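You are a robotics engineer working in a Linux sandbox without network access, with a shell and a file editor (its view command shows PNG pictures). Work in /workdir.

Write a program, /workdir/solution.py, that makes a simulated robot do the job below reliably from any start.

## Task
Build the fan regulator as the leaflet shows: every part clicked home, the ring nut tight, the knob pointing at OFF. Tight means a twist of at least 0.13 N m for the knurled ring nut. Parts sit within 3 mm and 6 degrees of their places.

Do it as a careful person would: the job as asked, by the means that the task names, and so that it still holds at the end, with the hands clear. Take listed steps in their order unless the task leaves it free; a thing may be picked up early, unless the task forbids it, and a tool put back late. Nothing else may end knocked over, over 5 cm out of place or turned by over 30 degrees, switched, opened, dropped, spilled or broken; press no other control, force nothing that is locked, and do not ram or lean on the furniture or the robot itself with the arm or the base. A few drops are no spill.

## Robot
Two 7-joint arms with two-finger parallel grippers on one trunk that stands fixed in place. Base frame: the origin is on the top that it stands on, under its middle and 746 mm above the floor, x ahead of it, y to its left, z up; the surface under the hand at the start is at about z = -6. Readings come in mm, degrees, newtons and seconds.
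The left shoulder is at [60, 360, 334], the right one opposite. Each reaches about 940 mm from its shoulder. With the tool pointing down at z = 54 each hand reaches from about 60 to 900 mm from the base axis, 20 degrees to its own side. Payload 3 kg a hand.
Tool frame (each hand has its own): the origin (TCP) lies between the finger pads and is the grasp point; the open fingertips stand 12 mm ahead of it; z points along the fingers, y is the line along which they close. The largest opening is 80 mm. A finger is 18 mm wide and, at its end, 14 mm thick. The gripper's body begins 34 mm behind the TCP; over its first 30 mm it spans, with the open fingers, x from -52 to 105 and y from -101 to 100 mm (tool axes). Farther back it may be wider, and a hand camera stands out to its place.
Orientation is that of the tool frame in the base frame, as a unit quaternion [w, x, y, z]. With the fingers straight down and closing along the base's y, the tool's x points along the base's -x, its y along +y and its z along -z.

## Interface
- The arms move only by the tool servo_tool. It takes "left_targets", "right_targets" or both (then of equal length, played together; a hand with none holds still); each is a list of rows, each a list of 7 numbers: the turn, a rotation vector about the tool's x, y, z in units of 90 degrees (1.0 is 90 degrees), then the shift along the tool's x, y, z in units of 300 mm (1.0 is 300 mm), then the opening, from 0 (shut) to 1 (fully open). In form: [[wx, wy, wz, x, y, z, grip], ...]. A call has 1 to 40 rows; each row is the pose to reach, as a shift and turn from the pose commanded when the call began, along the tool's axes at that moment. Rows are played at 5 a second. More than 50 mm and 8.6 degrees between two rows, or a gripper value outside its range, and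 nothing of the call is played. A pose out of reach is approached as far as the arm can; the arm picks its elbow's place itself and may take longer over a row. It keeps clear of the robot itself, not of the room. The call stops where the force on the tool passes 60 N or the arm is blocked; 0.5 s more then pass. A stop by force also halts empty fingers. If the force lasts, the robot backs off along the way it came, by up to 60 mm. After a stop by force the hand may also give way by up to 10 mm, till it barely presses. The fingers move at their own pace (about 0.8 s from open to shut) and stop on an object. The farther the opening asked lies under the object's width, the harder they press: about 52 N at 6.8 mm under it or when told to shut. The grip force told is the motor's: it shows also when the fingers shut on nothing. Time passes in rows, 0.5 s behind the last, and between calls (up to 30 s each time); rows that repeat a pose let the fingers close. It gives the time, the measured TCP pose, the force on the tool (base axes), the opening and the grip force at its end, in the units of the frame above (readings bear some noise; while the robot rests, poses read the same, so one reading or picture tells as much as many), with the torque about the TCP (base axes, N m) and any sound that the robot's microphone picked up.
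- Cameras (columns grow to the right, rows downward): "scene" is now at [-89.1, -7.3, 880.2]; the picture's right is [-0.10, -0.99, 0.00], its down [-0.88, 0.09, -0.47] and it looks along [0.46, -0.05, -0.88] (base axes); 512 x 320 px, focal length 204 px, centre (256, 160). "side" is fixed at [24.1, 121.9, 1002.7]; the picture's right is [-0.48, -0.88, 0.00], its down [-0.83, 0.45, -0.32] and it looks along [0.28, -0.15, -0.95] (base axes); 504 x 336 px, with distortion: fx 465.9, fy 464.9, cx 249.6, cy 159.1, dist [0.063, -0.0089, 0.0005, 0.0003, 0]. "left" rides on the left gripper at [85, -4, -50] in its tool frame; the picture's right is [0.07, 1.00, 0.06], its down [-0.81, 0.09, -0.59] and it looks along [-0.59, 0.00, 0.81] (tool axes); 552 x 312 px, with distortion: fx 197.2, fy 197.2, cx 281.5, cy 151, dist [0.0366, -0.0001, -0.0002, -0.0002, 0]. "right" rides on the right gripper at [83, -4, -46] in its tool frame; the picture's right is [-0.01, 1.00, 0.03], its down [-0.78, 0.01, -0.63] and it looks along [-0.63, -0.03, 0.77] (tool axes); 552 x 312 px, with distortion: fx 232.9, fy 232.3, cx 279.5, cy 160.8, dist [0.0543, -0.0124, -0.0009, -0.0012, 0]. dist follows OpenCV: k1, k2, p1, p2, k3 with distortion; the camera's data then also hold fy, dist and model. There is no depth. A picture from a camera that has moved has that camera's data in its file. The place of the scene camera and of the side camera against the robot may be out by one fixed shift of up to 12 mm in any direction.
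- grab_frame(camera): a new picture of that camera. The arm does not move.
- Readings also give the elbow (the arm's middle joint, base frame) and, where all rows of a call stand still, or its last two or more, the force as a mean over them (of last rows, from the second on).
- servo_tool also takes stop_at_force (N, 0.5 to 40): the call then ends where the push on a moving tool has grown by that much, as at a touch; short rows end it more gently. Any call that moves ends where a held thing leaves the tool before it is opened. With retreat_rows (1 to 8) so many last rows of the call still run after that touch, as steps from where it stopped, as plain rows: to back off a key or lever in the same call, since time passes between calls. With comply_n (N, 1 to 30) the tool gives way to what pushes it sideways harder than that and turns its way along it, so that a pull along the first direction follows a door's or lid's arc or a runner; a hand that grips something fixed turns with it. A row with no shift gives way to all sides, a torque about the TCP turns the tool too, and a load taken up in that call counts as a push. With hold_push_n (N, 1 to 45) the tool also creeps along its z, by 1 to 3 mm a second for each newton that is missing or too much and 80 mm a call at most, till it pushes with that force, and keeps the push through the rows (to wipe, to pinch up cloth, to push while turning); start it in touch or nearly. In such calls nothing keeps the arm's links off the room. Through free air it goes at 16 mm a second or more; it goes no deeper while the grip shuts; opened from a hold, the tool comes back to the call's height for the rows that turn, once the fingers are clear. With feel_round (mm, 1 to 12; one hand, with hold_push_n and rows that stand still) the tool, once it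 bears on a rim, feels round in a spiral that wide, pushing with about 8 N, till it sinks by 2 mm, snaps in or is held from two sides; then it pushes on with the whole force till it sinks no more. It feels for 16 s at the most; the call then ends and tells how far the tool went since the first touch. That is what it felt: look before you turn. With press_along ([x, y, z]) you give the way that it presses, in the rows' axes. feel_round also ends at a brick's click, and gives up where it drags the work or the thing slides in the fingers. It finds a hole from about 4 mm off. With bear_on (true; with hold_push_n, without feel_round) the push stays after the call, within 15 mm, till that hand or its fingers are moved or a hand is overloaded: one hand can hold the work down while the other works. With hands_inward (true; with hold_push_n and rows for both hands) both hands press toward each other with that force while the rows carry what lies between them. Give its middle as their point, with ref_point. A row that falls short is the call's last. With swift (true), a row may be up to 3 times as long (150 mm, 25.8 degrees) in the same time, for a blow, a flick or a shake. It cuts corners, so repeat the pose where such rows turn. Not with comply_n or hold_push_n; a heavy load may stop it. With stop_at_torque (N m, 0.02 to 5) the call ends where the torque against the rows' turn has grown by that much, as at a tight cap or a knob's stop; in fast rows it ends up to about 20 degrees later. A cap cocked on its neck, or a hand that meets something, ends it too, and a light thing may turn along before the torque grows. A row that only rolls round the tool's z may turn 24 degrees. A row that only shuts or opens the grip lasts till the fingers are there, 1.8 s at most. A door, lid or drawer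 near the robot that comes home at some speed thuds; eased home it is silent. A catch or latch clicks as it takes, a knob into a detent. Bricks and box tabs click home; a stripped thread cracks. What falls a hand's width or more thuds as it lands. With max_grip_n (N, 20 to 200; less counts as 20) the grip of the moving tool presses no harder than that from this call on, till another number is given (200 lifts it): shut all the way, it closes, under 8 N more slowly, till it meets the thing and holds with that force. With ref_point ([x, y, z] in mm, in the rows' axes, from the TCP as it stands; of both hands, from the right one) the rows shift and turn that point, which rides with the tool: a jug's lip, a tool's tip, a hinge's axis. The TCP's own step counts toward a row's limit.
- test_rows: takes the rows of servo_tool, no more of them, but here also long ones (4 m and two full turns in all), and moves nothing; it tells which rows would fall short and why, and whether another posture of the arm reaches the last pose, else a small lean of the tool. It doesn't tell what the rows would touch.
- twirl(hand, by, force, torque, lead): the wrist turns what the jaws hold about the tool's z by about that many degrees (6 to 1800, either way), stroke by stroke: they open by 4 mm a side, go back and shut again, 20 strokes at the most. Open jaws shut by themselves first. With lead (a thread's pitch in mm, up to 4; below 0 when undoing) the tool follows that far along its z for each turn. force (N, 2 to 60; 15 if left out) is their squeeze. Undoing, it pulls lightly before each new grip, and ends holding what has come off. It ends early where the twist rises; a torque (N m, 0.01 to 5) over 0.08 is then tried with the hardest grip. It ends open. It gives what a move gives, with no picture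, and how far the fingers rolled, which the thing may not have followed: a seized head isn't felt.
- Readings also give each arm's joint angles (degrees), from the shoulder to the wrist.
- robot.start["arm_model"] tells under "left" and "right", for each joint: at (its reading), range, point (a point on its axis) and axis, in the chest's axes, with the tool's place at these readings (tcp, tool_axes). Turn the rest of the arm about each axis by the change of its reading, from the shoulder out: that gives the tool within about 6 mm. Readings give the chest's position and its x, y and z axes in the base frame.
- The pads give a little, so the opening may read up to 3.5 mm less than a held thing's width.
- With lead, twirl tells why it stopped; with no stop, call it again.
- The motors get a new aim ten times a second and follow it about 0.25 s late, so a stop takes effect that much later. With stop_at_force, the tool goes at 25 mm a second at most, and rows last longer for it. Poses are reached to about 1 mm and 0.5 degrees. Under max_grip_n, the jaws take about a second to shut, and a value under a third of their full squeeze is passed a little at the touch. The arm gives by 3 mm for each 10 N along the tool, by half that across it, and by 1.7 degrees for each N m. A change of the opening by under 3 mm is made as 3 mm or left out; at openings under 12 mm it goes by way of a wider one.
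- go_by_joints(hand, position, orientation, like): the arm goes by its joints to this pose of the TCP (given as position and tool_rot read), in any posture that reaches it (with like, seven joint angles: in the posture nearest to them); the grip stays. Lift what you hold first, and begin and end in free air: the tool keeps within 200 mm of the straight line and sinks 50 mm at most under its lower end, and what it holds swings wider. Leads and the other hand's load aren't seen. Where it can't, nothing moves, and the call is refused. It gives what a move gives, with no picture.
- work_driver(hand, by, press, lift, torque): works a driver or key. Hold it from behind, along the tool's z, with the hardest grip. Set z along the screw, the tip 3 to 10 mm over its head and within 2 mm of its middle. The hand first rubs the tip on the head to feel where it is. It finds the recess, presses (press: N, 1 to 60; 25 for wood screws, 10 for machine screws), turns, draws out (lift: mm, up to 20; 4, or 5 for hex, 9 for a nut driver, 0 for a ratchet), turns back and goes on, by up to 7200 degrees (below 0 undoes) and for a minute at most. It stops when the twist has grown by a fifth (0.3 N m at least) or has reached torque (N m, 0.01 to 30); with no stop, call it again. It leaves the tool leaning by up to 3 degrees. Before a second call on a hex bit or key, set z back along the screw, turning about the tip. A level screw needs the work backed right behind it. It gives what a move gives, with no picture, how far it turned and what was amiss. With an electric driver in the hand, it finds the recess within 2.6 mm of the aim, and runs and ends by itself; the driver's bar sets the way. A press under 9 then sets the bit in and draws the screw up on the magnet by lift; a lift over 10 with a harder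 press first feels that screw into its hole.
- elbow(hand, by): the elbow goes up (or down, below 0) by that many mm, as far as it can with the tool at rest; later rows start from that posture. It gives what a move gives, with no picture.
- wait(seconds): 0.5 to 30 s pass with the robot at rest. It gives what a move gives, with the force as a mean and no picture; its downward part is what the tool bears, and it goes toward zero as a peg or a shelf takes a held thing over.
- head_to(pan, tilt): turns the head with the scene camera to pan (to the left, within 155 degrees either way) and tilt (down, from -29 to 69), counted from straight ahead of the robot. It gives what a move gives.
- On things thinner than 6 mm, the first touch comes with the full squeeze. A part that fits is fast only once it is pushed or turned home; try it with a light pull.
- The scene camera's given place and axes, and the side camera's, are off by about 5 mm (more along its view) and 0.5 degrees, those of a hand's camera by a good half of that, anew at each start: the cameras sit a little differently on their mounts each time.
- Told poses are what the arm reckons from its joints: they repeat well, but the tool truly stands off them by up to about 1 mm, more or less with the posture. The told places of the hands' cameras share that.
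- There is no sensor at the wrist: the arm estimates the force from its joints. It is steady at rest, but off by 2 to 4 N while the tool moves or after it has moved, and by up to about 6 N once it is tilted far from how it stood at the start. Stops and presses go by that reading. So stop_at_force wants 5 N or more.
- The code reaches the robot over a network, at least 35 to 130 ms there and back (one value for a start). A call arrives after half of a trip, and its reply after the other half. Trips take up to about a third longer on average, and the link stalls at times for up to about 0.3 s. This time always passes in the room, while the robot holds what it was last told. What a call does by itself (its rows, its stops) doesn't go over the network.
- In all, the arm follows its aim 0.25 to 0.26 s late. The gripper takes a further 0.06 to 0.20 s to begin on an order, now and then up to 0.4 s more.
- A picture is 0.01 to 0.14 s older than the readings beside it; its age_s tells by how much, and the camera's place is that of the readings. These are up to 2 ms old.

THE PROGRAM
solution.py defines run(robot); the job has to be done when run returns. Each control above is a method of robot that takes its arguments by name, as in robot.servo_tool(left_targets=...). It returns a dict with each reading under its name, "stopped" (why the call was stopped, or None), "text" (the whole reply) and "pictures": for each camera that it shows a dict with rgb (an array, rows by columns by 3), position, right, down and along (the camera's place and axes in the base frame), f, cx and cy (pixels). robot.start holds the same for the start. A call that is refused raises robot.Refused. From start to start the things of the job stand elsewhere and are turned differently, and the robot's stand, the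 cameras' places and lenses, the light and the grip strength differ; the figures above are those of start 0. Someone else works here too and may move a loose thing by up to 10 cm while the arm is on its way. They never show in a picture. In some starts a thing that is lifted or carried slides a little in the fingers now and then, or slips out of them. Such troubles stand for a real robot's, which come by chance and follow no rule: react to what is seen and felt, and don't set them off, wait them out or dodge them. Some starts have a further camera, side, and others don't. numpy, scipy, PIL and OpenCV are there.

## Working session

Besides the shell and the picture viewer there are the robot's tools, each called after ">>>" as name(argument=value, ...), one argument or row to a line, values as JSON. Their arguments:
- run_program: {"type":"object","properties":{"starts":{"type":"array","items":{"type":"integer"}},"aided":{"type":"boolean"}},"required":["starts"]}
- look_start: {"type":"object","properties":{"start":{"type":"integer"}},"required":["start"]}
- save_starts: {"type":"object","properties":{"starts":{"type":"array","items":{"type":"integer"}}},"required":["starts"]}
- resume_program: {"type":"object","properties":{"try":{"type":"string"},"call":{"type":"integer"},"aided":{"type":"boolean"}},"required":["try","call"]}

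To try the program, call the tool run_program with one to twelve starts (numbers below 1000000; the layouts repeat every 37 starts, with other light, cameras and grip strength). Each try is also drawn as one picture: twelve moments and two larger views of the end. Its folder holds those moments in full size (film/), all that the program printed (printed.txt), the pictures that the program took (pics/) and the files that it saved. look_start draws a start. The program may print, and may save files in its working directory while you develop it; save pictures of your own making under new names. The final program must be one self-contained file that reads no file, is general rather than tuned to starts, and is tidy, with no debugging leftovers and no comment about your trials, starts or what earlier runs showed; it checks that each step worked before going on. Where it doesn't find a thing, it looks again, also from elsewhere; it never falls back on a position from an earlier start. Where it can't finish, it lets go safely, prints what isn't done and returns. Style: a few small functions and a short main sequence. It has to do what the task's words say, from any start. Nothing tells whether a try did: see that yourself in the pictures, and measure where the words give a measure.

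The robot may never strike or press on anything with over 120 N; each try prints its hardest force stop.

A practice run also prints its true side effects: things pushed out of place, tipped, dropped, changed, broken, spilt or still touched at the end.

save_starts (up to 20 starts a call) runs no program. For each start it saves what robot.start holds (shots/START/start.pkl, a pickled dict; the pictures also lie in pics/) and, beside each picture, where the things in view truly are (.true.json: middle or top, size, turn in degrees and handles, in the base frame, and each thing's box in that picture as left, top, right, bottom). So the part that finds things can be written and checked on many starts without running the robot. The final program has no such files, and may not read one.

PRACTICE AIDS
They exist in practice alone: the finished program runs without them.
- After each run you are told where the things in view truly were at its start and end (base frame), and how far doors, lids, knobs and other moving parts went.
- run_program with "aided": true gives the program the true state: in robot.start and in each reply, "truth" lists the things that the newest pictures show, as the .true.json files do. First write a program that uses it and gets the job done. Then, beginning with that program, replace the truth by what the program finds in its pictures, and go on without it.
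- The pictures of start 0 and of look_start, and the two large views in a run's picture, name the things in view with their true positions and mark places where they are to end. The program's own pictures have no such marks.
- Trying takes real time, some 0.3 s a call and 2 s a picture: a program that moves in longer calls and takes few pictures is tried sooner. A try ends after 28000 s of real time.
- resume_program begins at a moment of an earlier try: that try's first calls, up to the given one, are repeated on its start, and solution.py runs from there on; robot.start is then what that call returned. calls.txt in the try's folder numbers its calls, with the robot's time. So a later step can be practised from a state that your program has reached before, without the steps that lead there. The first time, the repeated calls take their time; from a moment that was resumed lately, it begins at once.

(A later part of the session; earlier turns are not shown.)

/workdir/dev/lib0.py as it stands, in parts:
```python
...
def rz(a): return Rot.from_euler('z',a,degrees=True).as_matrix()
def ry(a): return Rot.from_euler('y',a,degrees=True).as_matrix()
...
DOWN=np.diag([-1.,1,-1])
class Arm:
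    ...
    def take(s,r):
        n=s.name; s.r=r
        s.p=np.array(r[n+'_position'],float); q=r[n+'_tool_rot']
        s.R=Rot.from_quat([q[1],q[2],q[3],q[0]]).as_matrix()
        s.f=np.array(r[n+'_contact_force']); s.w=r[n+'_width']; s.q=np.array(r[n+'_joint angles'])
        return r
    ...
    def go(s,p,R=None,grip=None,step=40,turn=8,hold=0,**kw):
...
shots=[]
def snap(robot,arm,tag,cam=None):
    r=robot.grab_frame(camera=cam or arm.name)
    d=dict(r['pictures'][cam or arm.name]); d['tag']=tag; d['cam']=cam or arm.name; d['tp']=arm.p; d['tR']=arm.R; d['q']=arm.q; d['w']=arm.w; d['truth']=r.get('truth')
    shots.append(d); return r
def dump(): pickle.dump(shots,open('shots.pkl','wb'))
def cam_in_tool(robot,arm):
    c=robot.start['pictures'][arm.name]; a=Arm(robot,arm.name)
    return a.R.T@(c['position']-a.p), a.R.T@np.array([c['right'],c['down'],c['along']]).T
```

```bash
cd /workdir; ls runs/003_start0 runs/003_start0/pics | head -40; cut -c1-1500 runs/003_start0/printed.txt | head -70; head runs/003_start0/calls.txt
```

```text
runs/003_start0:
calls.txt
film
film.png
pics
printed.txt
shots.pkl
solution.py

runs/003_start0/pics:
000_left.json
000_left.png
000_right.json
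000_right.png
000_scene.json
000_scene.png
000_side.json
000_side.png
003_left.json
003_left.png
005_left.json
005_left.png
008_left.json
008_left.png
010_left.json
010_left.png
012_left.json
012_left.png
014_left.json
014_left.png
017_left.json
017_left.png
019_left.json
019_left.png
021_left.json
021_left.png
024_left.json
024_left.png
026_left.json
026_left.png
/workdir/runs/003_start0 ['.link', 'solution.py', 'printed.txt', 'pics'] True 2
left go [400 177 330] err [-0.4 -0.1  0.3] [ 0.   -0.23  0.11] f [ 0.1 -0.4  0.2] w 80.1 q [ 17.5 -29.   10.1 147.5   5.5  61.   23.9] None t 1.6 []
left go [557.3 226.1 272.6] err [ 0.44 -1.05 -1.31] [-0.11  0.39 -0.19] f [-0.2  0.3 -0.9] w 80.1 q [  5.3  -7.6  10.5 143.  -12.8  26.7  32.3] None t 3.1 []
{'stopped': None, 'text': 'taken', 'taken': '', 'truth': [{'name': 'dial plate', 'centre': [422.0, -267.0, 18.0], 'size': [50.0, 50.0, 4.0], 'yaw': -12.0, 'tilt': 0, 'foot_top_z': [16.0, 19.0]}, {'name': 'circuit board', 'centre': [364.0, 197.0, 18.0], 'size': [107.0, 44.0, 6.0], 'yaw': -101.0, 'tilt': 0, 'foot_top_z': [16.0, 21.0]}, {'name': 'rotary switch', 'centre': [226.0, 281.0, 17.0], 'size': [24.0, 28.0, 47.0], 'yaw': -117.0, 'tilt': 90, 'foot_top_z': [5.0, 29.0]}, {'name': 'large capacitor', 'centre': [297.0, 293.0, 10.0], 'size': [11.0, 25.0, 18.0], 'yaw': -107.0, 'tilt': 90, 'foot_top_z': [5.0, 16.0]}, {'name': 'medium capacitor', 'centre': [318.0, -99.0, 9.0], 'size': [9.0, 20.0, 16.0], 'yaw': -39.0, 'tilt': 90, 'foot_top_z': [5.0, 14.0]}, {'name': 'small capacitor', 'centre': [489.0, -72.0, -3.0], 'size': [7.0, 17.0, 14.0], 'yaw': -150.0, 'tilt': 90, 'foot_top_z': [-6.0, 1.0]}, {'name': 'ceramic resistor', 'centre': [287.0, -17.0, 9.0], 'size': [8.0, 30.0, 15.0], 'yaw': -24.0, 'tilt': 90, 'foot_top_z': [5.0, 13.0]}, {'name':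 'terminal block', 'centre': [467.0, -367.0, -2.0], 'size': [9.0, 18.0, 15.0], 'yaw': -140.0, 'tilt': 90, 'foot_top_z': [-6.0, 3.0]}, {'name': 'regulator cover', 'centre': [380.0, -181.0, 21.0], 'size': [118.0, 54.0, 32.0], 'yaw': 16.0, 'tilt': 0, 'foot_top_z': [5.0, 37.0]}, {'name': 'knurled ring nut', 'centre': [241.0, -378.0, -3.0], 'size': [21.0, 21.0, 7.0], 'yaw': 78.0, 'tilt': 0, 'foot_top_z': [-6.0, 0.0]}, {'name': 'regulator knob', 'cen
t: 3.1
left_position: [557.7, 225.1, 271.3]
left_tool_rot: [0.17, -0.05, 0.984, 0.008]
left_contact_force: [-0.2, 0.3, -0.9]
left_moment: [-0.08, -0.04, 0.0]
left_width: 80.1
left_grip_force: 0.1
left_joint angles: [5.3, -7.6, 10.5, 143.0, -12.8, 26.7, 32.3]
left_elbow: [97.1, 341.1, 658.0]
right_position: [418.4, -302.3, 277.8]
right_tool_rot: [0.0, 0.0, 1.0, 0.0]
right_contact_force: [-0.4, 0.7, -0.7]
right_moment: [-0.07, -0.06, 0.0]
right_width: 80.1
right_grip_force: 0.1
right_joint angles: [4.4, -29.1, 4.9, 156.1, 3.0, 53.0, 6.8]
right_elbow: [-22.0, -359.0, 650.0]
left joints allow a turn about the tool's z of: [250.0, -90.0]
chest position: [0.1, -0.1, 333.9]
chest axes: [[1.0, 0.0, 0.0], [0.0, 1.0, 0.0], [0.0, 0.0, 1.0]]
head pan, tilt: [-5.8, 62.2]
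left go [566.1 141.6 272.6] err [-0.15  0.09  0.29] [ 0.19 -0.07  0.2 ] f [-1.  -1.  -0.9] w 80.1 q [  8.   -1.7  16.4 135.3 -19.6  30.4  46.2] None t 4.3 []
left go [575.6  52.1 272.6] err [-0.65 -0.2   0.29] [ 0.19 -0.07  0.2 ] f [ 0.   0.6 -0.2] w 80.1 q [ 12.9   7.   20.  124.  -25.7  36.2  57.7] None t 5.7 []
left go [584.4 -32.4 272.6] err [-0.04  0.03  0.59] [-0.35  0.15 -0.12] f [-0.5 -0.7 -0.4] w 80.1 q [ 19.1  16.7  21.3 110.7 -29.6  42.8  64.8] None t 6.9 []
left go [507.5 220.9 192.6] err [ 0.77  1.38 -0.31] [-0.26 -0.32 -0.46] f [ 0.6  0.1 -0.2] w 80.1 q [  4.4  -4.   10.6 153.5 -28.8  12.7  47.8] None t 8.9 []
left go [516.4 136.4 192.6] err [ 0.08 -0.89 -0.41] [0.62 0.32 0.28] f [-0.5  0.2  0.4] w 80.1 q [  8.9   2.2  16.5 144.  -34.4  20.4  62.5] None t 10.2 []
left go [525.8  46.9 192.6] err [0.57 1.32 1.09] [-0.24 -0.09  0.01] f [ 0.1 -0.3 -1.4] w 80.1 q [ 14.7   9.9  19.3 133.  -37.1  26.4  71.3] None t 12.1 []
left go [534.7 -37.7 192.6] err [-0.01  0.16 -0.11] [-0.25  0.04  0.01] f [-0.7  0.3 -0.5] w 80.1 q [ 21.6  19.1  20.5 119.7 -39.   34.2  77.4] None t 13.3 []
left go [472.7 217.3 132.6] err [ 0.87 -1.06  0.89] [ 0.12 -0.18 -0.04] f [-0.7 -0.1 -0.3] w 80.1 q [  7.2   3.3   4.8 154.  -62.3   7.3  78.9] None t 16.1 []
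left go [481.6 132.7 132.6] err [-0.01  1.17 -0.31] [ 0.24 -0.18 -0.02] f [ 0.2 -0.1  0.1] w 80.1 q [ 13.6   8.1  10.4 146.7 -56.8  13.7  83.9] None t 18.1 []
left go [491.   43.2 132.6] err [-0.62 -0.62  0.29] [ 0.1   0.29 -0.04] f [0.2 0.2 0.4] w 80.1 q [ 19.7  15.1  15.3 135.9 -50.5  21.7  86.1] None t 19.4 []
left go [499.9 -41.3 132.6] err [ 0.2   0.41 -0.11] [-0.38  0.04  0.1 ] f [-0.5 -0.2  0.1] w 80.1 q [ 23.3  23.4  19.7 123.2 -49.4  29.2  89.4] None t 20.7 []
left go [330 100 250] err [-0.1 -0.2  0.6] [-0.11 -0.11 -0.11] f [-1.1 -0.6 -0.5] w 80.1 q [ 20.9 -25.8  23.9 156.1  13.6  48.4  33.5] None t 22.7 []
left go [387.  -7.  74.] err [0.1 0.3 0.2] [ 0.35 -0.02  0.08] f [-0.1 -0.3 -0.6] w 80.1 q [ 21.2  22.8  24.3 133.6  -4.6  33.   48.5] None t 25.3 []
left go [364.  -39.9  74. ] err [ 0.13  0.19 -1.1 ] [-0.05  0.12  0.05] f [-0.2 -0.2 -0.2] w 80.1 q [ 21.6  26.7  30.4 128.5 -25.6  40.7   1.7] None t 28.5 []
left go [399. 197.  80.] err [ 0.5  0.6 -0.4] [-0.1  -0.13  0.12] f [ 0.6 -1.3 -1.3] w 80.1 q [  2.2   8.1  21.4 154.2   2.5  27.2  21.5] None t 31.3 []
left go [376.  164.1  80. ] err [ 0.43 -0.31  0.5 ] [ 0.03  0.07 -0.21] f [-0.6  0.4 -0.7] w 80.1 q [  5.2   7.7  25.6 154.8 -21.   27.7 -20.1] None t 33.7 []
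left go [261. 281.  77.] err [ 3.8 -4.3 -0.5] [ 0.25 -0.13 -2.44] f [-0.7  0.6 -0.7] w 80.1 q [-40.4 -59.1  93.7 173.7  83.6  67.  -32.6] None t 36.7 []
left go [238.  248.1  77. ] err [17.43 16.99 -0.1 ] [-0.19  0.07 41.19] f [-0.1 -0.8 -0.2] w 80.1 q [-31.1 -79.1  99.4 173.9  90.3  84.3 -52.5] None t 38.4 []
left go [332. 293.  70.] err [-71.7 -26.8   6.8] [ -0.17  -0.08 -27.17] f [-0.8 -1.  -1.1] w 80.1 q [-33.2 -79.2  99.3 173.2  90.1  84.3 -52.2] None t 39.2 []
left go [309.  260.1  70. ] err [-5.37  1.19  0.5 ] [0.1  0.25 5.45] f [-0.5  0.1  1.5] w 80.1 q [-35.6 -98.8 105.3 167.   96.6  95.9 -88.5] None t 41.4 []
left go [315. -36.  69.] err [-11.5 297.3   1.5] [ -0.18   0.39 -64.38] f [-0.5  0.   1.6] w 80.1 q [-35.6 -98.8 105.3 167.   96.6  95.8 -88.4] None t 42.2 []
left go [292.  -68.9  69. ] err [  8.43 256.69   1.2 ] [0.09 0.18 4.35] f [-0.9 -0.4 -0.1] w 80.1 q [-31.4 -98.6 102.1 160.6  94.2  96.3 -78.9] None t 43.4 []
left go [330 250 250] err [ -29.6  -61.9 -179.8] [  5.7    9.09 -65.48] f [-0.8 -0.6 -0.1] w 80.1 q [-31.5 -98.6 102.1 160.6  94.2  96.3 -79. ] None t 44.2 []
right go [ 350 -300  250] err [ 0.1  0.2 -0.3] [ 0.   -0.23 -0.11] f [ 0.2  0.7 -1. ] w 80.1 q [  6.6 -41.6   5.9 169.    4.9  52.3   8.1] None t 45.2 []
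right go [ 415. -181.   97.] err [-1.1  0.8  0.2] [-0.01  0.44 -0.11] f [-2.2  0.5  1. ] w 80.1 q [ 11.    7.1  14.5 150.4   5.2  32.2  21. ] None t 46.9 []
right go [ 392.  -148.1   97. ] err [-0.07 -0.99  0.1 ] [-0.12 -0.39  0.42] f [ 0.2 -1.4 -0.4] w 80.1 q [ 13.4   6.5  19.2 151.8 -16.7  30.9 -22.8] None t 49.4 []
right go [ 457. -267.   78.] err [-0.2 -0.5 -0.7] [ 0.2   0.1  -0.36] f [-0.3  2.2 -1.4] w 80.1 q [  4.5  11.7   7.7 147.9   1.5  30.3  11.1] None t 51.8 []
right go [ 434.  -234.1   78. ] err [ 0.13  0.31 -0.1 ] [-0.29  0.04  0.23] f [0.3 0.6 0. ] w 80.1 q [  6.3   9.8  12.1 151.6 -22.6  27.1 -31. ] None t 54.2 []
right go [ 502. -367.   60.] err [-0.1 -0.3 -1. ] [ 0.2   0.21 -0.36] f [-2.7  1.6 -1.6] w 80.1 q [-2.700e+00  1.840e+01  1.600e+00  1.407e+02 -8.000e-01  3.110e+01
 -1.000e-01] None t 56.6 []
right go [ 479.  -334.1   60. ] err [-0.57  0.31  0.4 ] [-0.05 -0.07  0.48] f [-2.1  2.3 -1.5] w 80.1 q [ -1.9  15.    4.9 147.8 -27.5  23.3 -41.7] None t 59.0 []
right go [ 276. -378.   60.] err [-0.4  0.4 -0.2] [ 0.44 -0.36 -0.27] f [-0.9  1.3  2.2] w 80.1 q [108.9  40.1 -82.5 173.8  78.4  45.3 -52.6] None t 63.7 []
right go [ 253.  -345.1   60. ] err [ 20.13 -27.89  -0.3 ] [  0.21  -0.13 -61.02] f [ 0.   0.1 -2.5] w 80.1 q [115.1  57.  -79.3 173.8  86.4  60.5 -61.1] None t 64.7 []
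right go [353. -99.  69.] err [-11.6 -40.1  -1.9] [-0.1   0.21  1.5 ] f [-1.1 -0.7  0.2] w 80.1 q [126.   54.2 -77.4 150.7  76.8  63.  -17. ] None t 66.7 []
right go [330.  -66.1  69. ] err [-0.37  0.31 -0.5 ] [-0.23 -0.06  0.14] f [-1.3 -0.5  0.4] w 80.1 q [ 55.8  12.2  -7.2 149.5  -4.9  27.9 -17. ] None t 71.4 []
right go [303. -56.  73.] err [ 0.3 -0.4  1. ] [ 0.31 -0.13 -0.37] f [-0.5  1.  -0.5] w 80.1 q [ 40.9   9.6   9.3 153.2  15.4  24.1  36. ] None t 73.8 []
right go [280.  -23.1  73. ] err [  9.93 -13.99  -0.1 ] [ 2.000e-02  1.800e-01 -2.972e+01] f [-1.5  0.2 -0.3] w 80.1 q [ 24.2  12.7  27.5 149.8  -7.8  29.   18.5] None t 75.6 []
1 1.6 s servo_tool
2 3.1 s servo_tool
3 3.2 s grab_frame
4 4.3 s servo_tool
5 4.4 s grab_frame
6 5.7 s servo_tool
7 5.8 s grab_frame
8 6.9 s servo_tool
9 7.0 s grab_frame
10 8.9 s servo_tool
```

View /workdir/runs/003_start0/film.png

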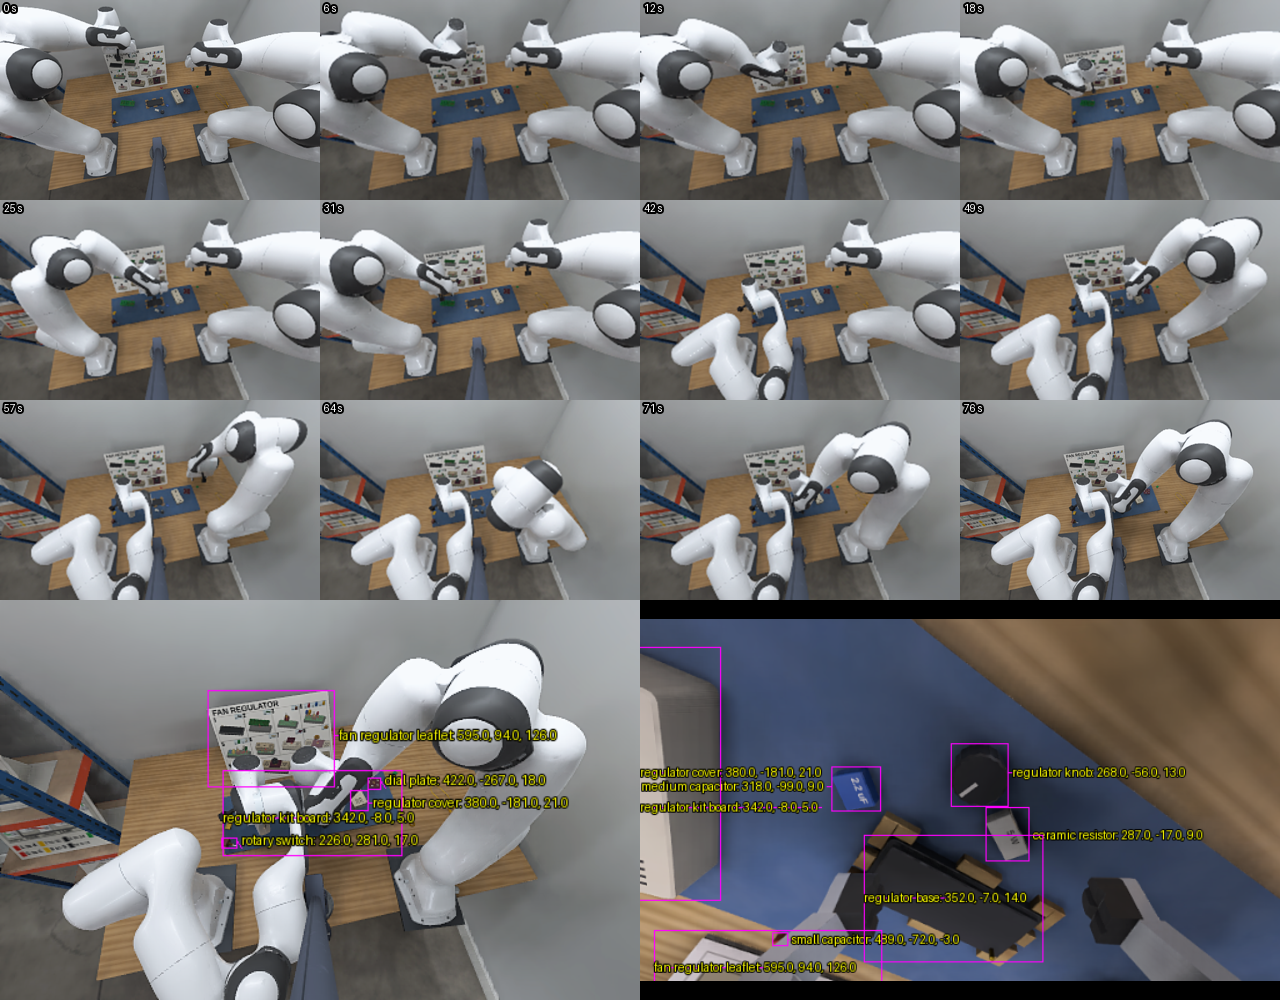

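```bash
cd /workdir/dev; cat > mont.py <<'EOF'
import pickle,numpy as np,cv2,sys
def load(run): 
    import glob
    return pickle.load(open(glob.glob(f'/workdir/runs/{run}*/shots.pkl')[0],'rb'))
def mont(ims,cols,fn='m.png',scale=1,flip=False):
    ims=[cv2.resize(i[::-1,::-1] if flip else i,None,fx=scale,fy=scale,interpolation=cv2.INTER_CUBIC) for i in ims]
    h=max(i.shape[0] for i in ims); w=max(i.shape[1] for i in ims)
    ims=[np.pad(i,((0,h-i.shape[0]),(0,w-i.shape[1]),(0,0))) for i in ims]
    while len(ims)%cols: ims.append(ims[0]*0)
    cv2.imwrite('/workdir/dev/'+fn,np.vstack([np.hstack(ims[i:i+cols]) for i in range(0,len(ims),cols)])[...,::-1])
EOF
python3 -c "
from mont import *
S=load('003')
mont([s['rgb'] for s in S[:12]],4,flip=True,scale=0.9)
"
```

```text
(no output)
```

View /workdir/dev/m.png

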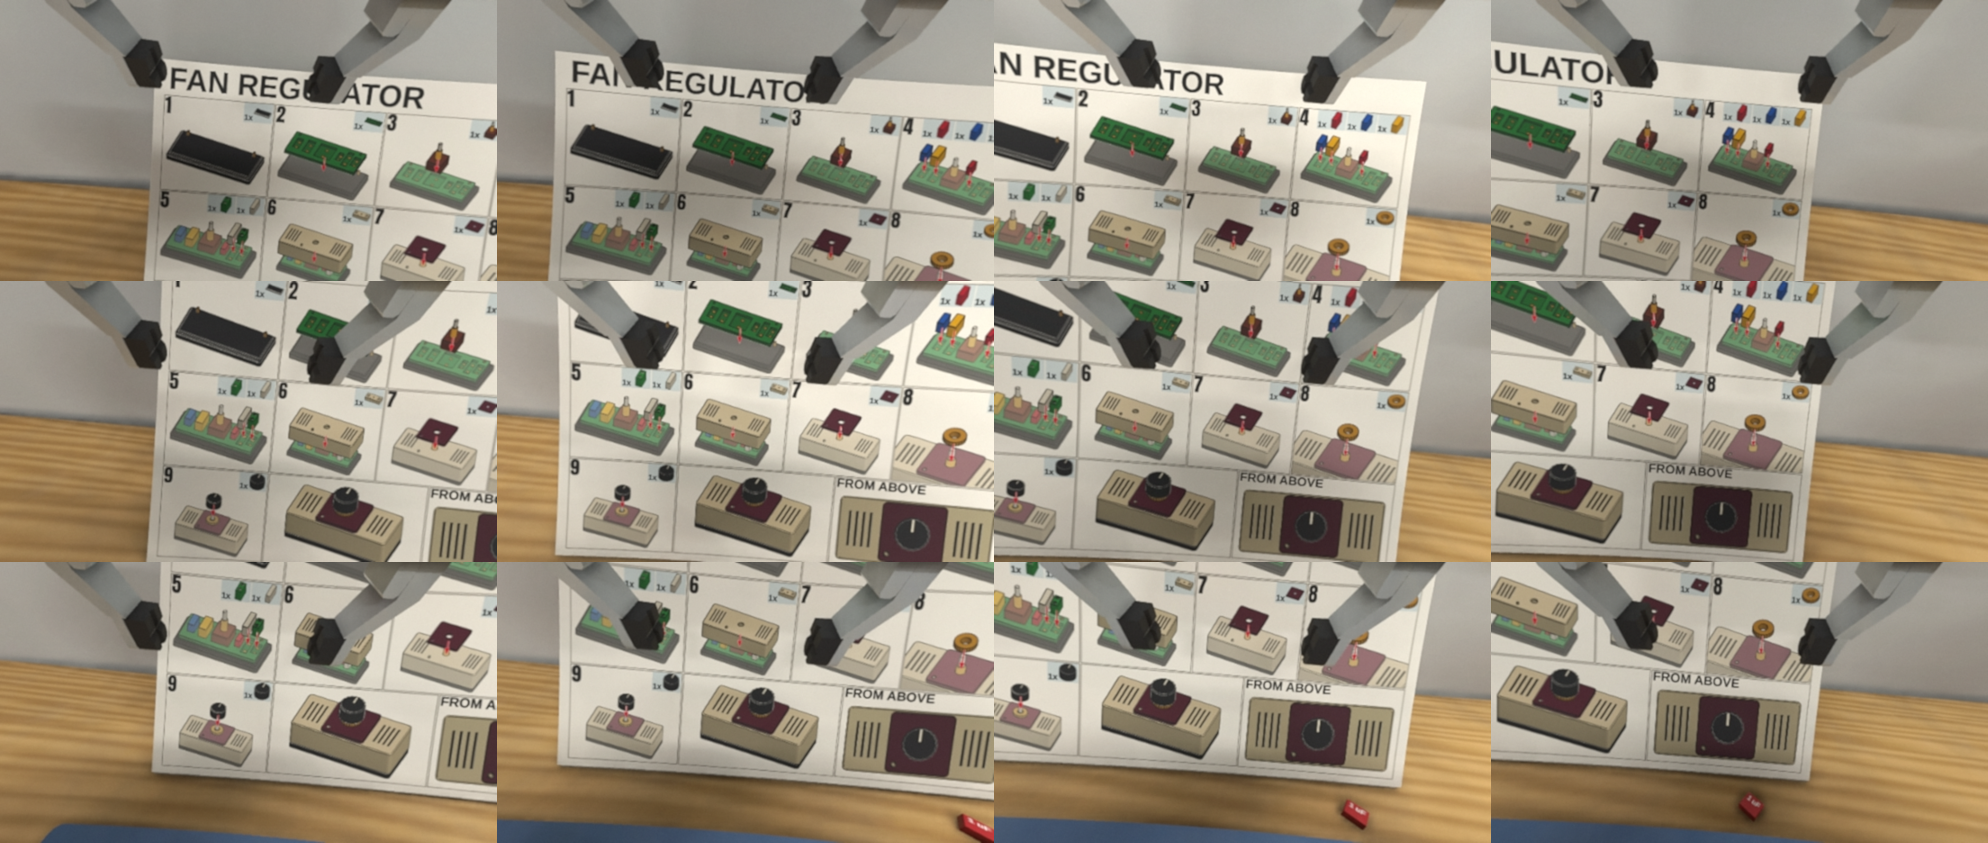

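```bash
cd /workdir/dev; python3 -c "
from mont import *
S=load('003')
print([(i,s['tag']) for i,s in enumerate(S)])
mont([S[i]['rgb'] for i in (12,13,14,15,16,19)],2,flip=True,scale=1.7)
mont([S[i]['rgb'] for i in (22,23,24,25,26,28)],2,'m2.png',flip=True,scale=1.7)
"
```

```text
[(0, 'leaf'), (1, 'leaf'), (2, 'leaf'), (3, 'leaf'), (4, 'leaf'), (5, 'leaf'), (6, 'leaf'), (7, 'leaf'), (8, 'leaf'), (9, 'leaf'), (10, 'leaf'), (11, 'leaf'), (12, 'base'), (13, 'base'), (14, 'board'), (15, 'board'), (16, 'switch'), (17, 'switch'), (18, 'lc'), (19, 'lc'), (20, 'res'), (21, 'res'), (22, 'cover'), (23, 'cover'), (24, 'dial'), (25, 'dial'), (26, 'term'), (27, 'term'), (28, 'nut'), (29, 'nut'), (30, 'mc'), (31, 'mc'), (32, 'knob'), (33, 'knob')]
```

View /workdir/dev/m.png

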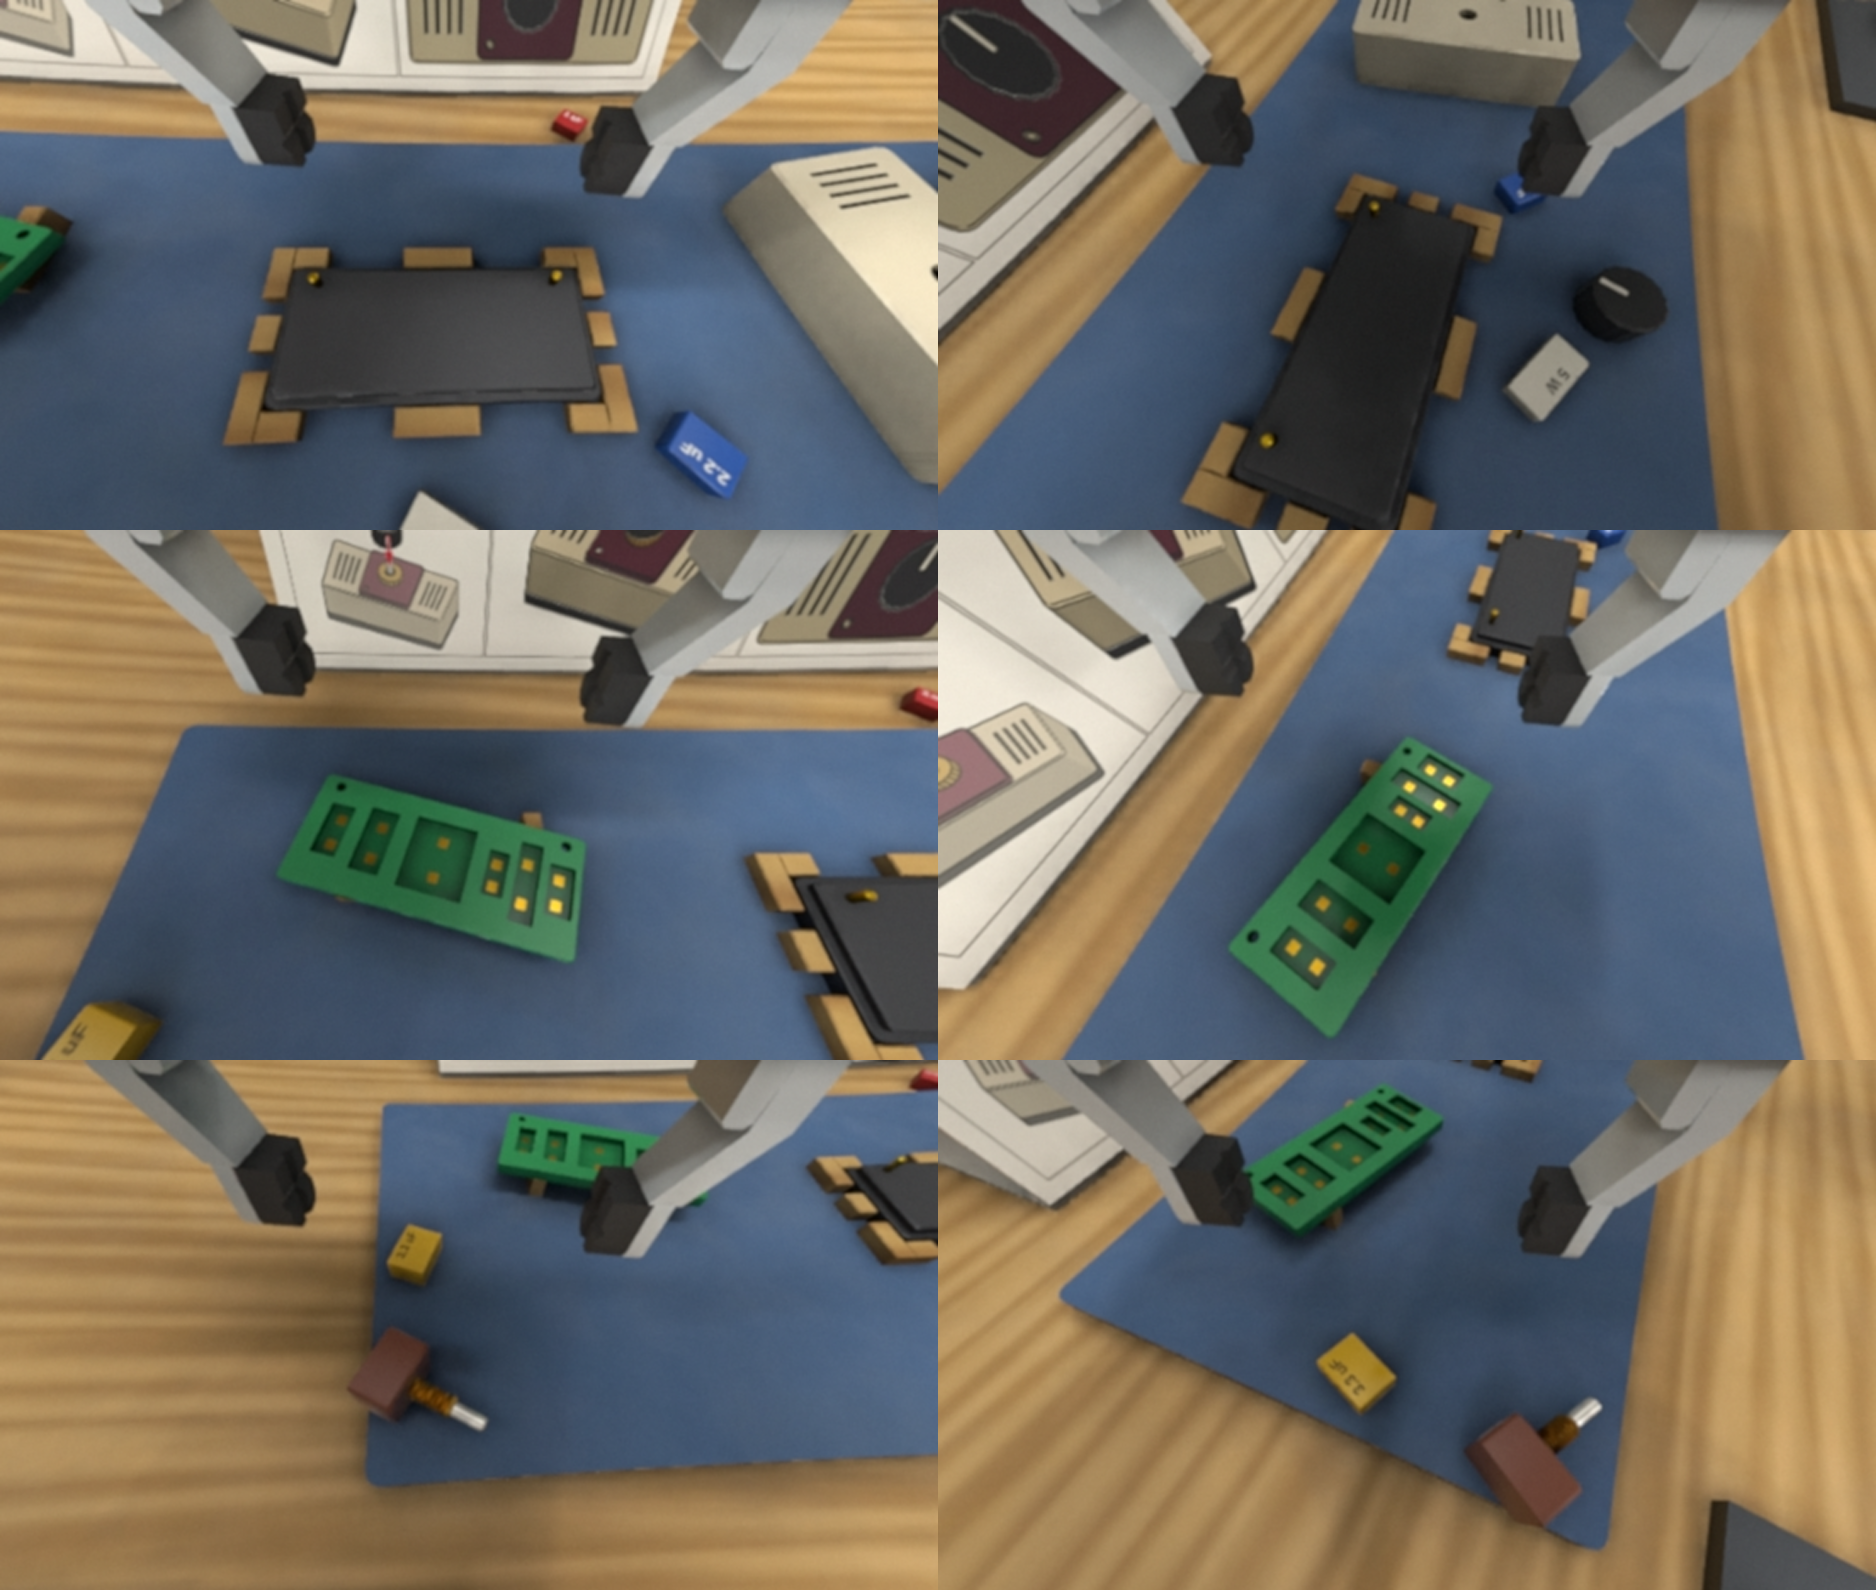

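View /workdir/dev/m2.png

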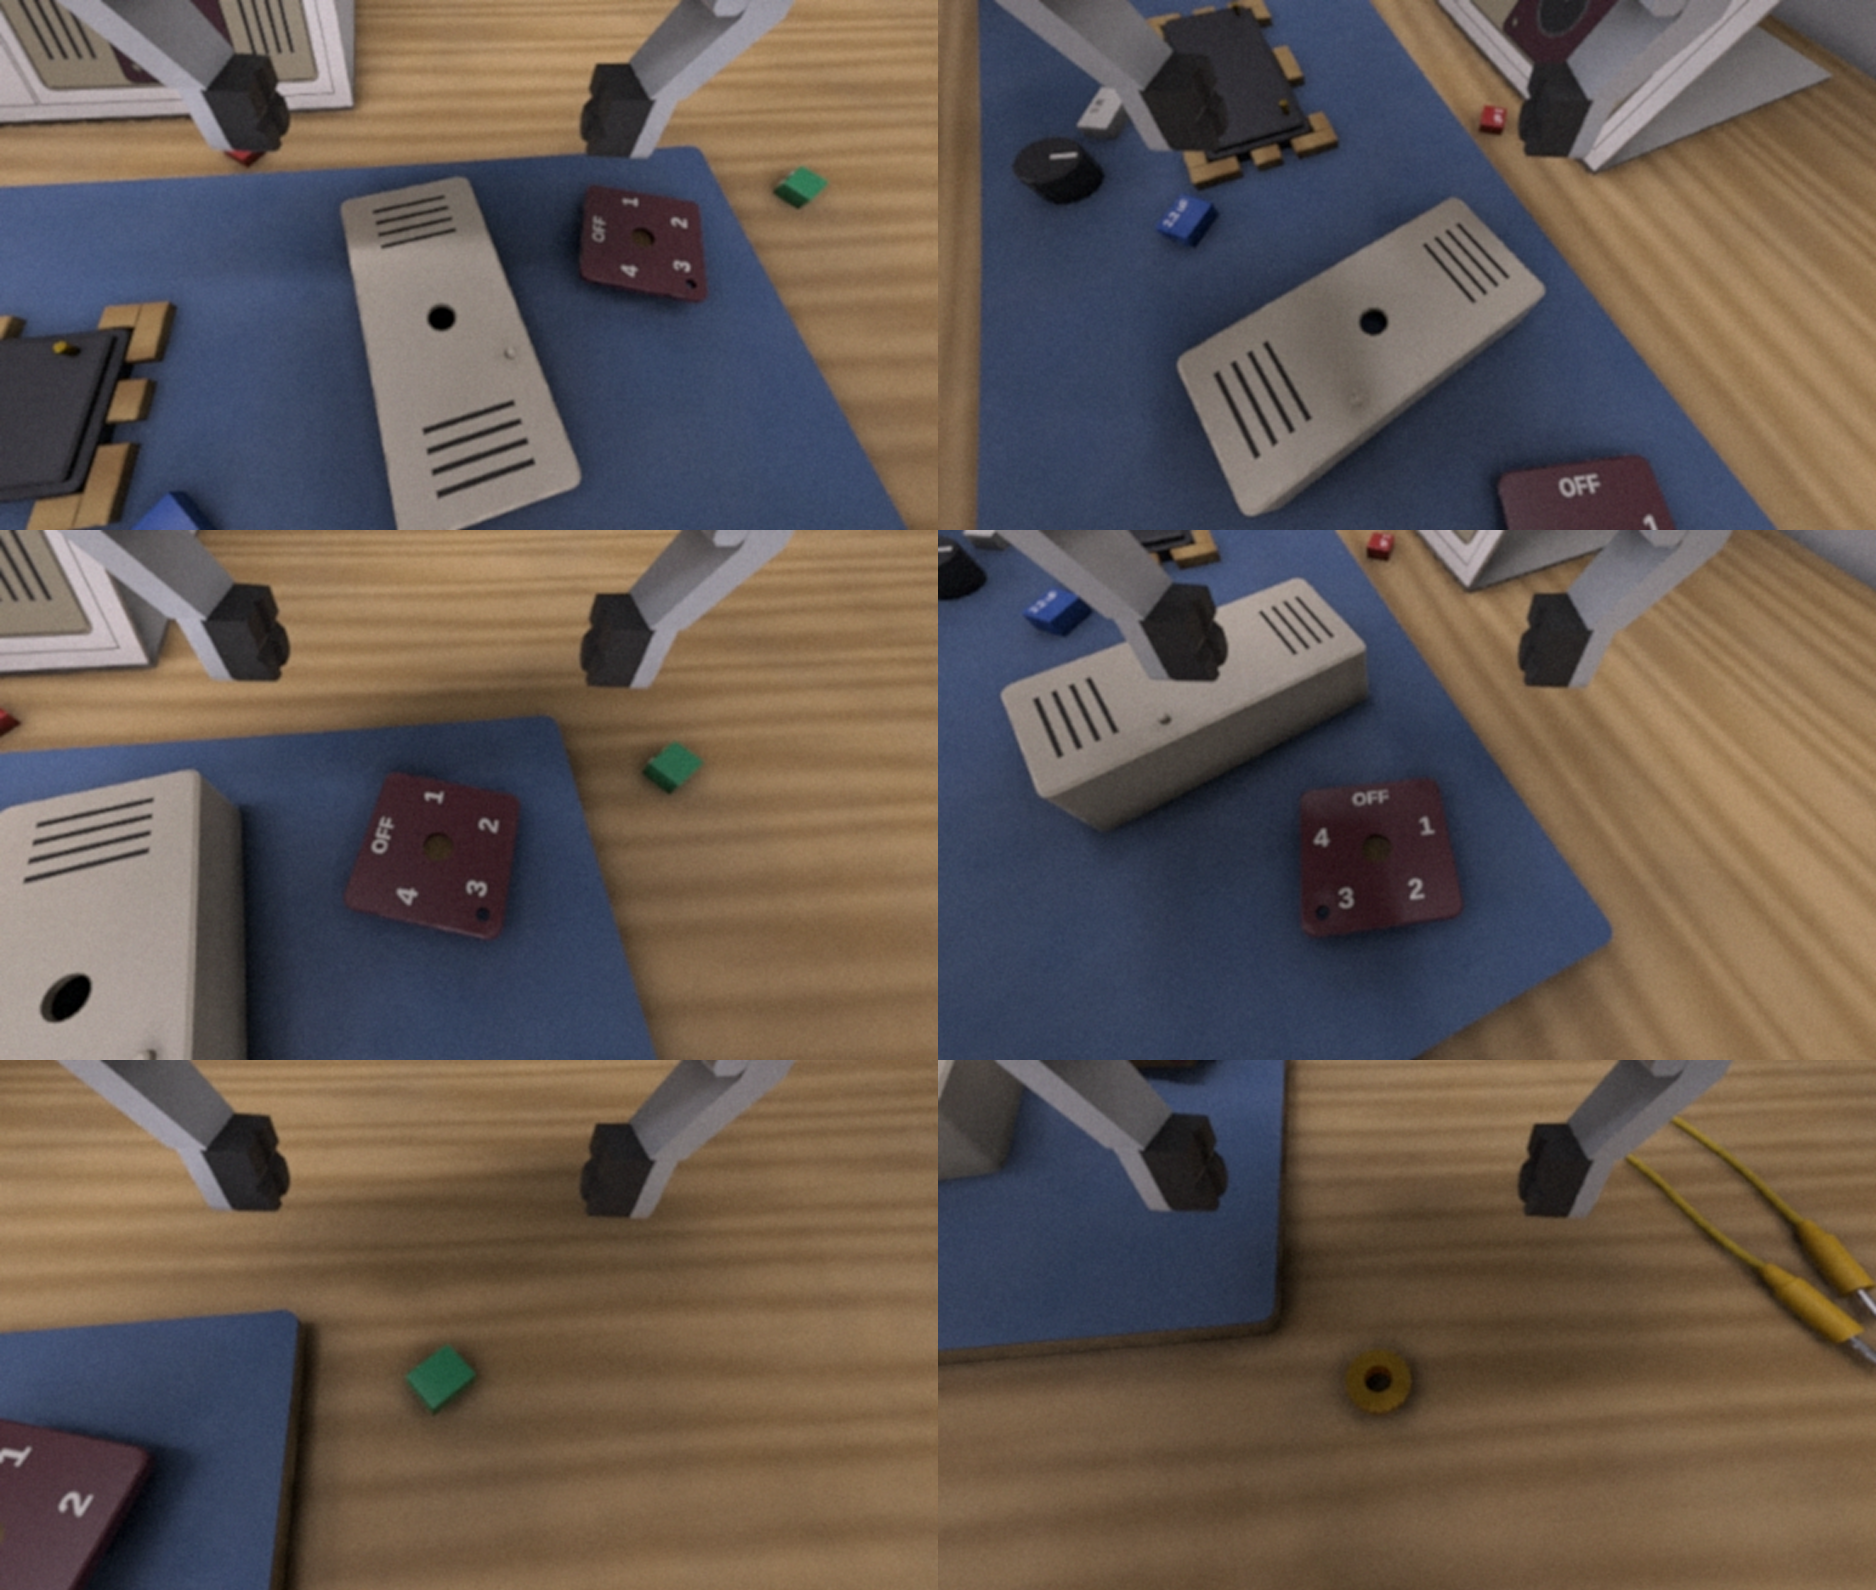

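```bash
cd /workdir/dev; cat > e2.py <<'EOF'
np.set_printoptions(suppress=True,linewidth=200)
def run(robot):
    t0=time.time()
    L=Arm(robot,'left'); Rr=Arm(robot,'right')
    cp,cR=cam_in_tool(robot,Rr)
    L.go([400,177,340],DOWN); Rr.go([400,-330,340],DOWN)
    L.go([360,130,150],DOWN)
    # right camera looks along +y at the left hand
    R=rz(90)@ry(-45)@DOWN
    for cz in (170,):
        Rr.go(np.array([350,-110,cz+60])-R@cp,R); snap(robot,Rr,'hand'); shots[-1]['other']=(L.p,L.R)
    L.go([350,130,150],rz(-90)@DOWN); snap(robot,Rr,'hand'); shots[-1]['other']=(L.p,L.R)
    L.go([350,130,150],rz(-45)@DOWN); snap(robot,Rr,'hand'); shots[-1]['other']=(L.p,L.R)
    L.go([350,50,215],rz(-90)@DOWN,grip=20,hold=4); snap(robot,Rr,'hand'); shots[-1]['other']=(L.p,L.R)
    L.go([350,130,215],rz(-90)@DOWN)
    L.go([350,130,215],DOWN,grip=80); snap(robot,Rr,'hand'); shots[-1]['other']=(L.p,L.R)
    Rr.go([400,-330,300],DOWN)
    for g in (80,40,20,0):
        L.go([350,130,150],DOWN,grip=g,hold=5); snap(robot,L,'fing')
    print(time.time()-t0)
    for i in range(5): L.go([300,80,60],DOWN,grip=30)
    for i in range(8):
        r=L.take(robot.servo_tool(left_targets=[[0,0,0,0.2/300,0,0,L.grip]])); print(L.p,r['left_tool_rot'],L.f)
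    for i in range(8):
        r=L.take(robot.servo_tool(left_targets=[[0,0,0,-0.2/300,0.2/300,0,L.grip]])); print(L.p,r['left_tool_rot'],L.f)
    for i in range(3):
        r=L.take(robot.servo_tool(left_targets=[[0,0,0,0,0,0,L.grip]])); print(L.p,r['left_tool_rot'],L.f)
    print(time.time()-t0)
    print(robot.test_rows(left_targets=[[0,0,0,0,0,-0.3,1],[0,0,0,0.4,1,-0.3,1],[0,0,0,0.4,1,0.1,1]]))
    print(robot.test_rows(left_targets=[[0,0,0,0,0,-0.3,1],[0,0,1,0,0,-0.3,1],[0,0,1.9,0,0,-0.3,1]]))
    print(robot.test_rows(left_targets=[[0,0,0,0,0,-0.3,1],[0,0,-1,0,0,-0.3,1],[0,0,-1.9,0,0,-0.3,1]]))
    print(robot.test_rows(right_targets=[[0,0,0,0,0,-0.1,1],[0,0,-1,0,0,-0.1,1],[0,0,-1.9,0,0,-0.1,1]]))
    print(robot.test_rows(left_targets=[[0,0,0,0,0,-0.3,1],[0,0,0,0.7,-0.25,-0.3,1],[0,0,0,0.7,-0.25,0.1,1]]))
    print(time.time()-t0)
    for tilt in (0,15,25,35,45,-20,-35,-45,-55,-65):
        # +: camera side down
        Y=rz(-90) if tilt>=0 else rz(-90)
        R=Y@ry(-tilt)@DOWN
        L.go([265,90,90],R,grip=30)
        print('tilt',tilt)
        L.go([265,90,0],R,stop_at_force=6,step=3)
        print(L.r['left_moment'],L.p)
        L.go([265,90,90],R)
    print(L.r['text'])
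    print(time.time()-t0)
    dump()
EOF
cat lib0.py e2.py > ../solution.py
```

```text
(no output)
```

>>> run_program(
  starts=[0],
  aided=true,
)

```text
start 0: the program ran to its end; ended at 124 s after 82 calls; force stops 0; side effects: none; picture: runs/004_start0/film.png
truly, at the start (base frame, mm): dial plate middle [422.0, -267.0, 18.0], turned -12.0 degrees; circuit board middle [364.0, 197.0, 18.0], turned -101.0 degrees; rotary switch middle [226.0, 281.0, 17.0], turned -117.0 degrees; large capacitor middle [297.0, 293.0, 10.0], turned -107.0 degrees; medium capacitor middle [318.0, -99.0, 9.0], turned -39.0 degrees; small capacitor middle [489.0, -72.0, -3.0], turned -150.0 degrees; ceramic resistor middle [287.0, -17.0, 9.0], turned -24.0 degrees; terminal block middle [467.0, -367.0, -2.0], turned -140.0 degrees; regulator cover middle [380.0, -181.0, 21.0], turned 16.0 degrees; knurled ring nut middle [241.0, -378.0, -3.0], turned 78.0 degrees; regulator knob middle [268.0, -56.0, 13.0], turned -100.0 degrees; fan regulator leaflet middle [595.0, 94.0, 126.0], turned -84.0 degrees; yellow link lead middle [349.0, -523.0, -5.0]; regulator base middle [352.0, -7.0, 14.0], turned -84.0 degrees; yellow link plug middle [267.0, -540.0, -2.0], turned 116.0 degrees; yellow link plug middle [287.0, -557.0, -2.0], turned 96.0 degrees
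truly, at the end (base frame, mm): dial plate middle [422.0, -267.0, 18.0], turned -12.0 degrees; circuit board middle [364.0, 197.0, 18.0], turned -101.0 degrees; rotary switch middle [226.0, 281.0, 17.0], turned -117.0 degrees; large capacitor middle [297.0, 293.0, 10.0], turned -107.0 degrees; medium capacitor middle [318.0, -99.0, 9.0], turned -39.0 degrees; small capacitor middle [489.0, -72.0, -3.0], turned -150.0 degrees; ceramic resistor middle [287.0, -17.0, 9.0], turned -24.0 degrees; terminal block middle [467.0, -367.0, -2.0], turned -140.0 degrees; regulator cover middle [380.0, -181.0, 21.0], turned 16.0 degrees; knurled ring nut middle [241.0, -378.0, -3.0], turned 78.0 degrees; regulator knob middle [268.0, -56.0, 13.0], turned -100.0 degrees; regulator base middle [352.0, -7.0, 14.0], turned -84.0 degrees; regulator kit board middle [342.0, -8.0, 5.0], turned -84.0 degrees; fan regulator leaflet middle [595.0, 94.0, 126.0], turned -84.0 degrees; yellow link lead middle [349.0, -523.0, -5.0]; yellow link plug middle [267.0, -540.0, -2.0], turned 116.0 degrees
  37.7  40.8 133.9 -45.5  72.3   8.3] stopped in row 25 (left hand): the force on the tool changed by as much as was asked; the commanded pose now lies on the row's line, as far along as the tool got t 108.8 []
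[0.09, 0.0, 0.05] [264.4  89.   19.9]
left go [265  90  90] err [-0.3  1.1 -0.1] [-0.36  0.2  -0.27] f [0.7 1.  0.3] w 29.9 q [ 12.4  24.9  48.3 138.1 -36.8  75.    1. ] None t 109.8 []
left go [265  90  90] err [ 0.3  0.3 -0.8] [ 0.16 -0.07 -0.04] f [0.9 0.8 0.6] w 29.9 q [ 19.4  32.   44.1 130.7 -37.5  87.6   3.9] None t 110.8 []
tilt -55
left go [265  90   0] err [ 0.1 -0.2 21.5] [ 0.02 -0.07 -0.04] f [-0.5  1.3 -0.4] w 29.9 q [ 22.9  42.9  38.8 127.1 -43.8  84.    8.8] stopped in row 25 (left hand): the force on the tool changed by as much as was asked; the commanded pose now lies on the row's line, as far along as the tool got t 116.3 []
[0.04, -0.05, 0.06] [265.1  89.8  21.5]
left go [265  90  90] err [-0.4 -0.3  0.1] [-0.2   0.29 -0.03] f [ 0.1  1.7 -1.1] w 29.9 q [ 19.   31.9  44.5 130.8 -37.2  87.5   3.5] None t 117.2 []
left go [265  90  90] err [0.8 0.6 0.2] [ 0.22 -0.44  0.39] f [ 0.2  1.8 -0.2] w 29.9 q [ 25.2  38.3  40.3 123.9 -37.1  98.7   5.9] None t 118.2 []
tilt -65
left go [265  90   0] err [-0.1  0.  32.8] [ 0.11 -0.07 -0.04] f [1.2 1.8 0.5] w 29.9 q [ 27.4  46.9  36.9 120.7 -41.3  95.7   8.8] stopped in row 21 (left hand): the force on the tool changed by as much as was asked; the commanded pose now lies on the row's line, as far along as the tool got t 123.0 []
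[-0.1, 0.16, 0.22] [264.9  90.   32.8]
left go [265  90  90] err [ 0.6 -0.3  0.6] [-0.29  0.11 -0.02] f [ 1.4  2.6 -1. ] w 29.9 q [ 24.7  38.1  40.9 124.2 -37.2  98.4   5.4] None t 124.0 []
t: 124.0
left_position: [265.6, 89.7, 90.6]
left_tool_rot: [-0.379, 0.598, 0.597, 0.378]
left_contact_force: [1.4, 2.6, -1.0]
left_moment: [0.05, 0.15, 0.09]
left_width: 29.9
left_grip_force: 0.0
left_joint angles: [24.7, 38.1, 40.9, 124.2, -37.2, 98.4, 5.4]
left_elbow: [259.1, 208.9, 544.1]
right_position: [399.2, -330.5, 300.5]
right_tool_rot: [0.001, 0.001, 1.0, 0.003]
right_contact_force: [-0.8, -0.1, -0.9]
right_moment: [0.0, -0.23, -0.15]
right_width: 80.1
right_grip_force: 0.1
right_joint angles: [1.1, -35.9, 3.7, 157.5, 2.8, 58.3, 2.7]
right_elbow: [-59.0, -357.2, 637.9]
left joints allow a turn about the tool's z of: [240.0, -120.0]
chest position: [0.1, -0.1, 333.9]
chest axes: [[1.0, 0.0, 0.0], [0.0, 1.0, 0.0], [0.0, 0.0, 1.0]]
head pan, tilt: [-5.8, 62.2]
68.8901903629303
```

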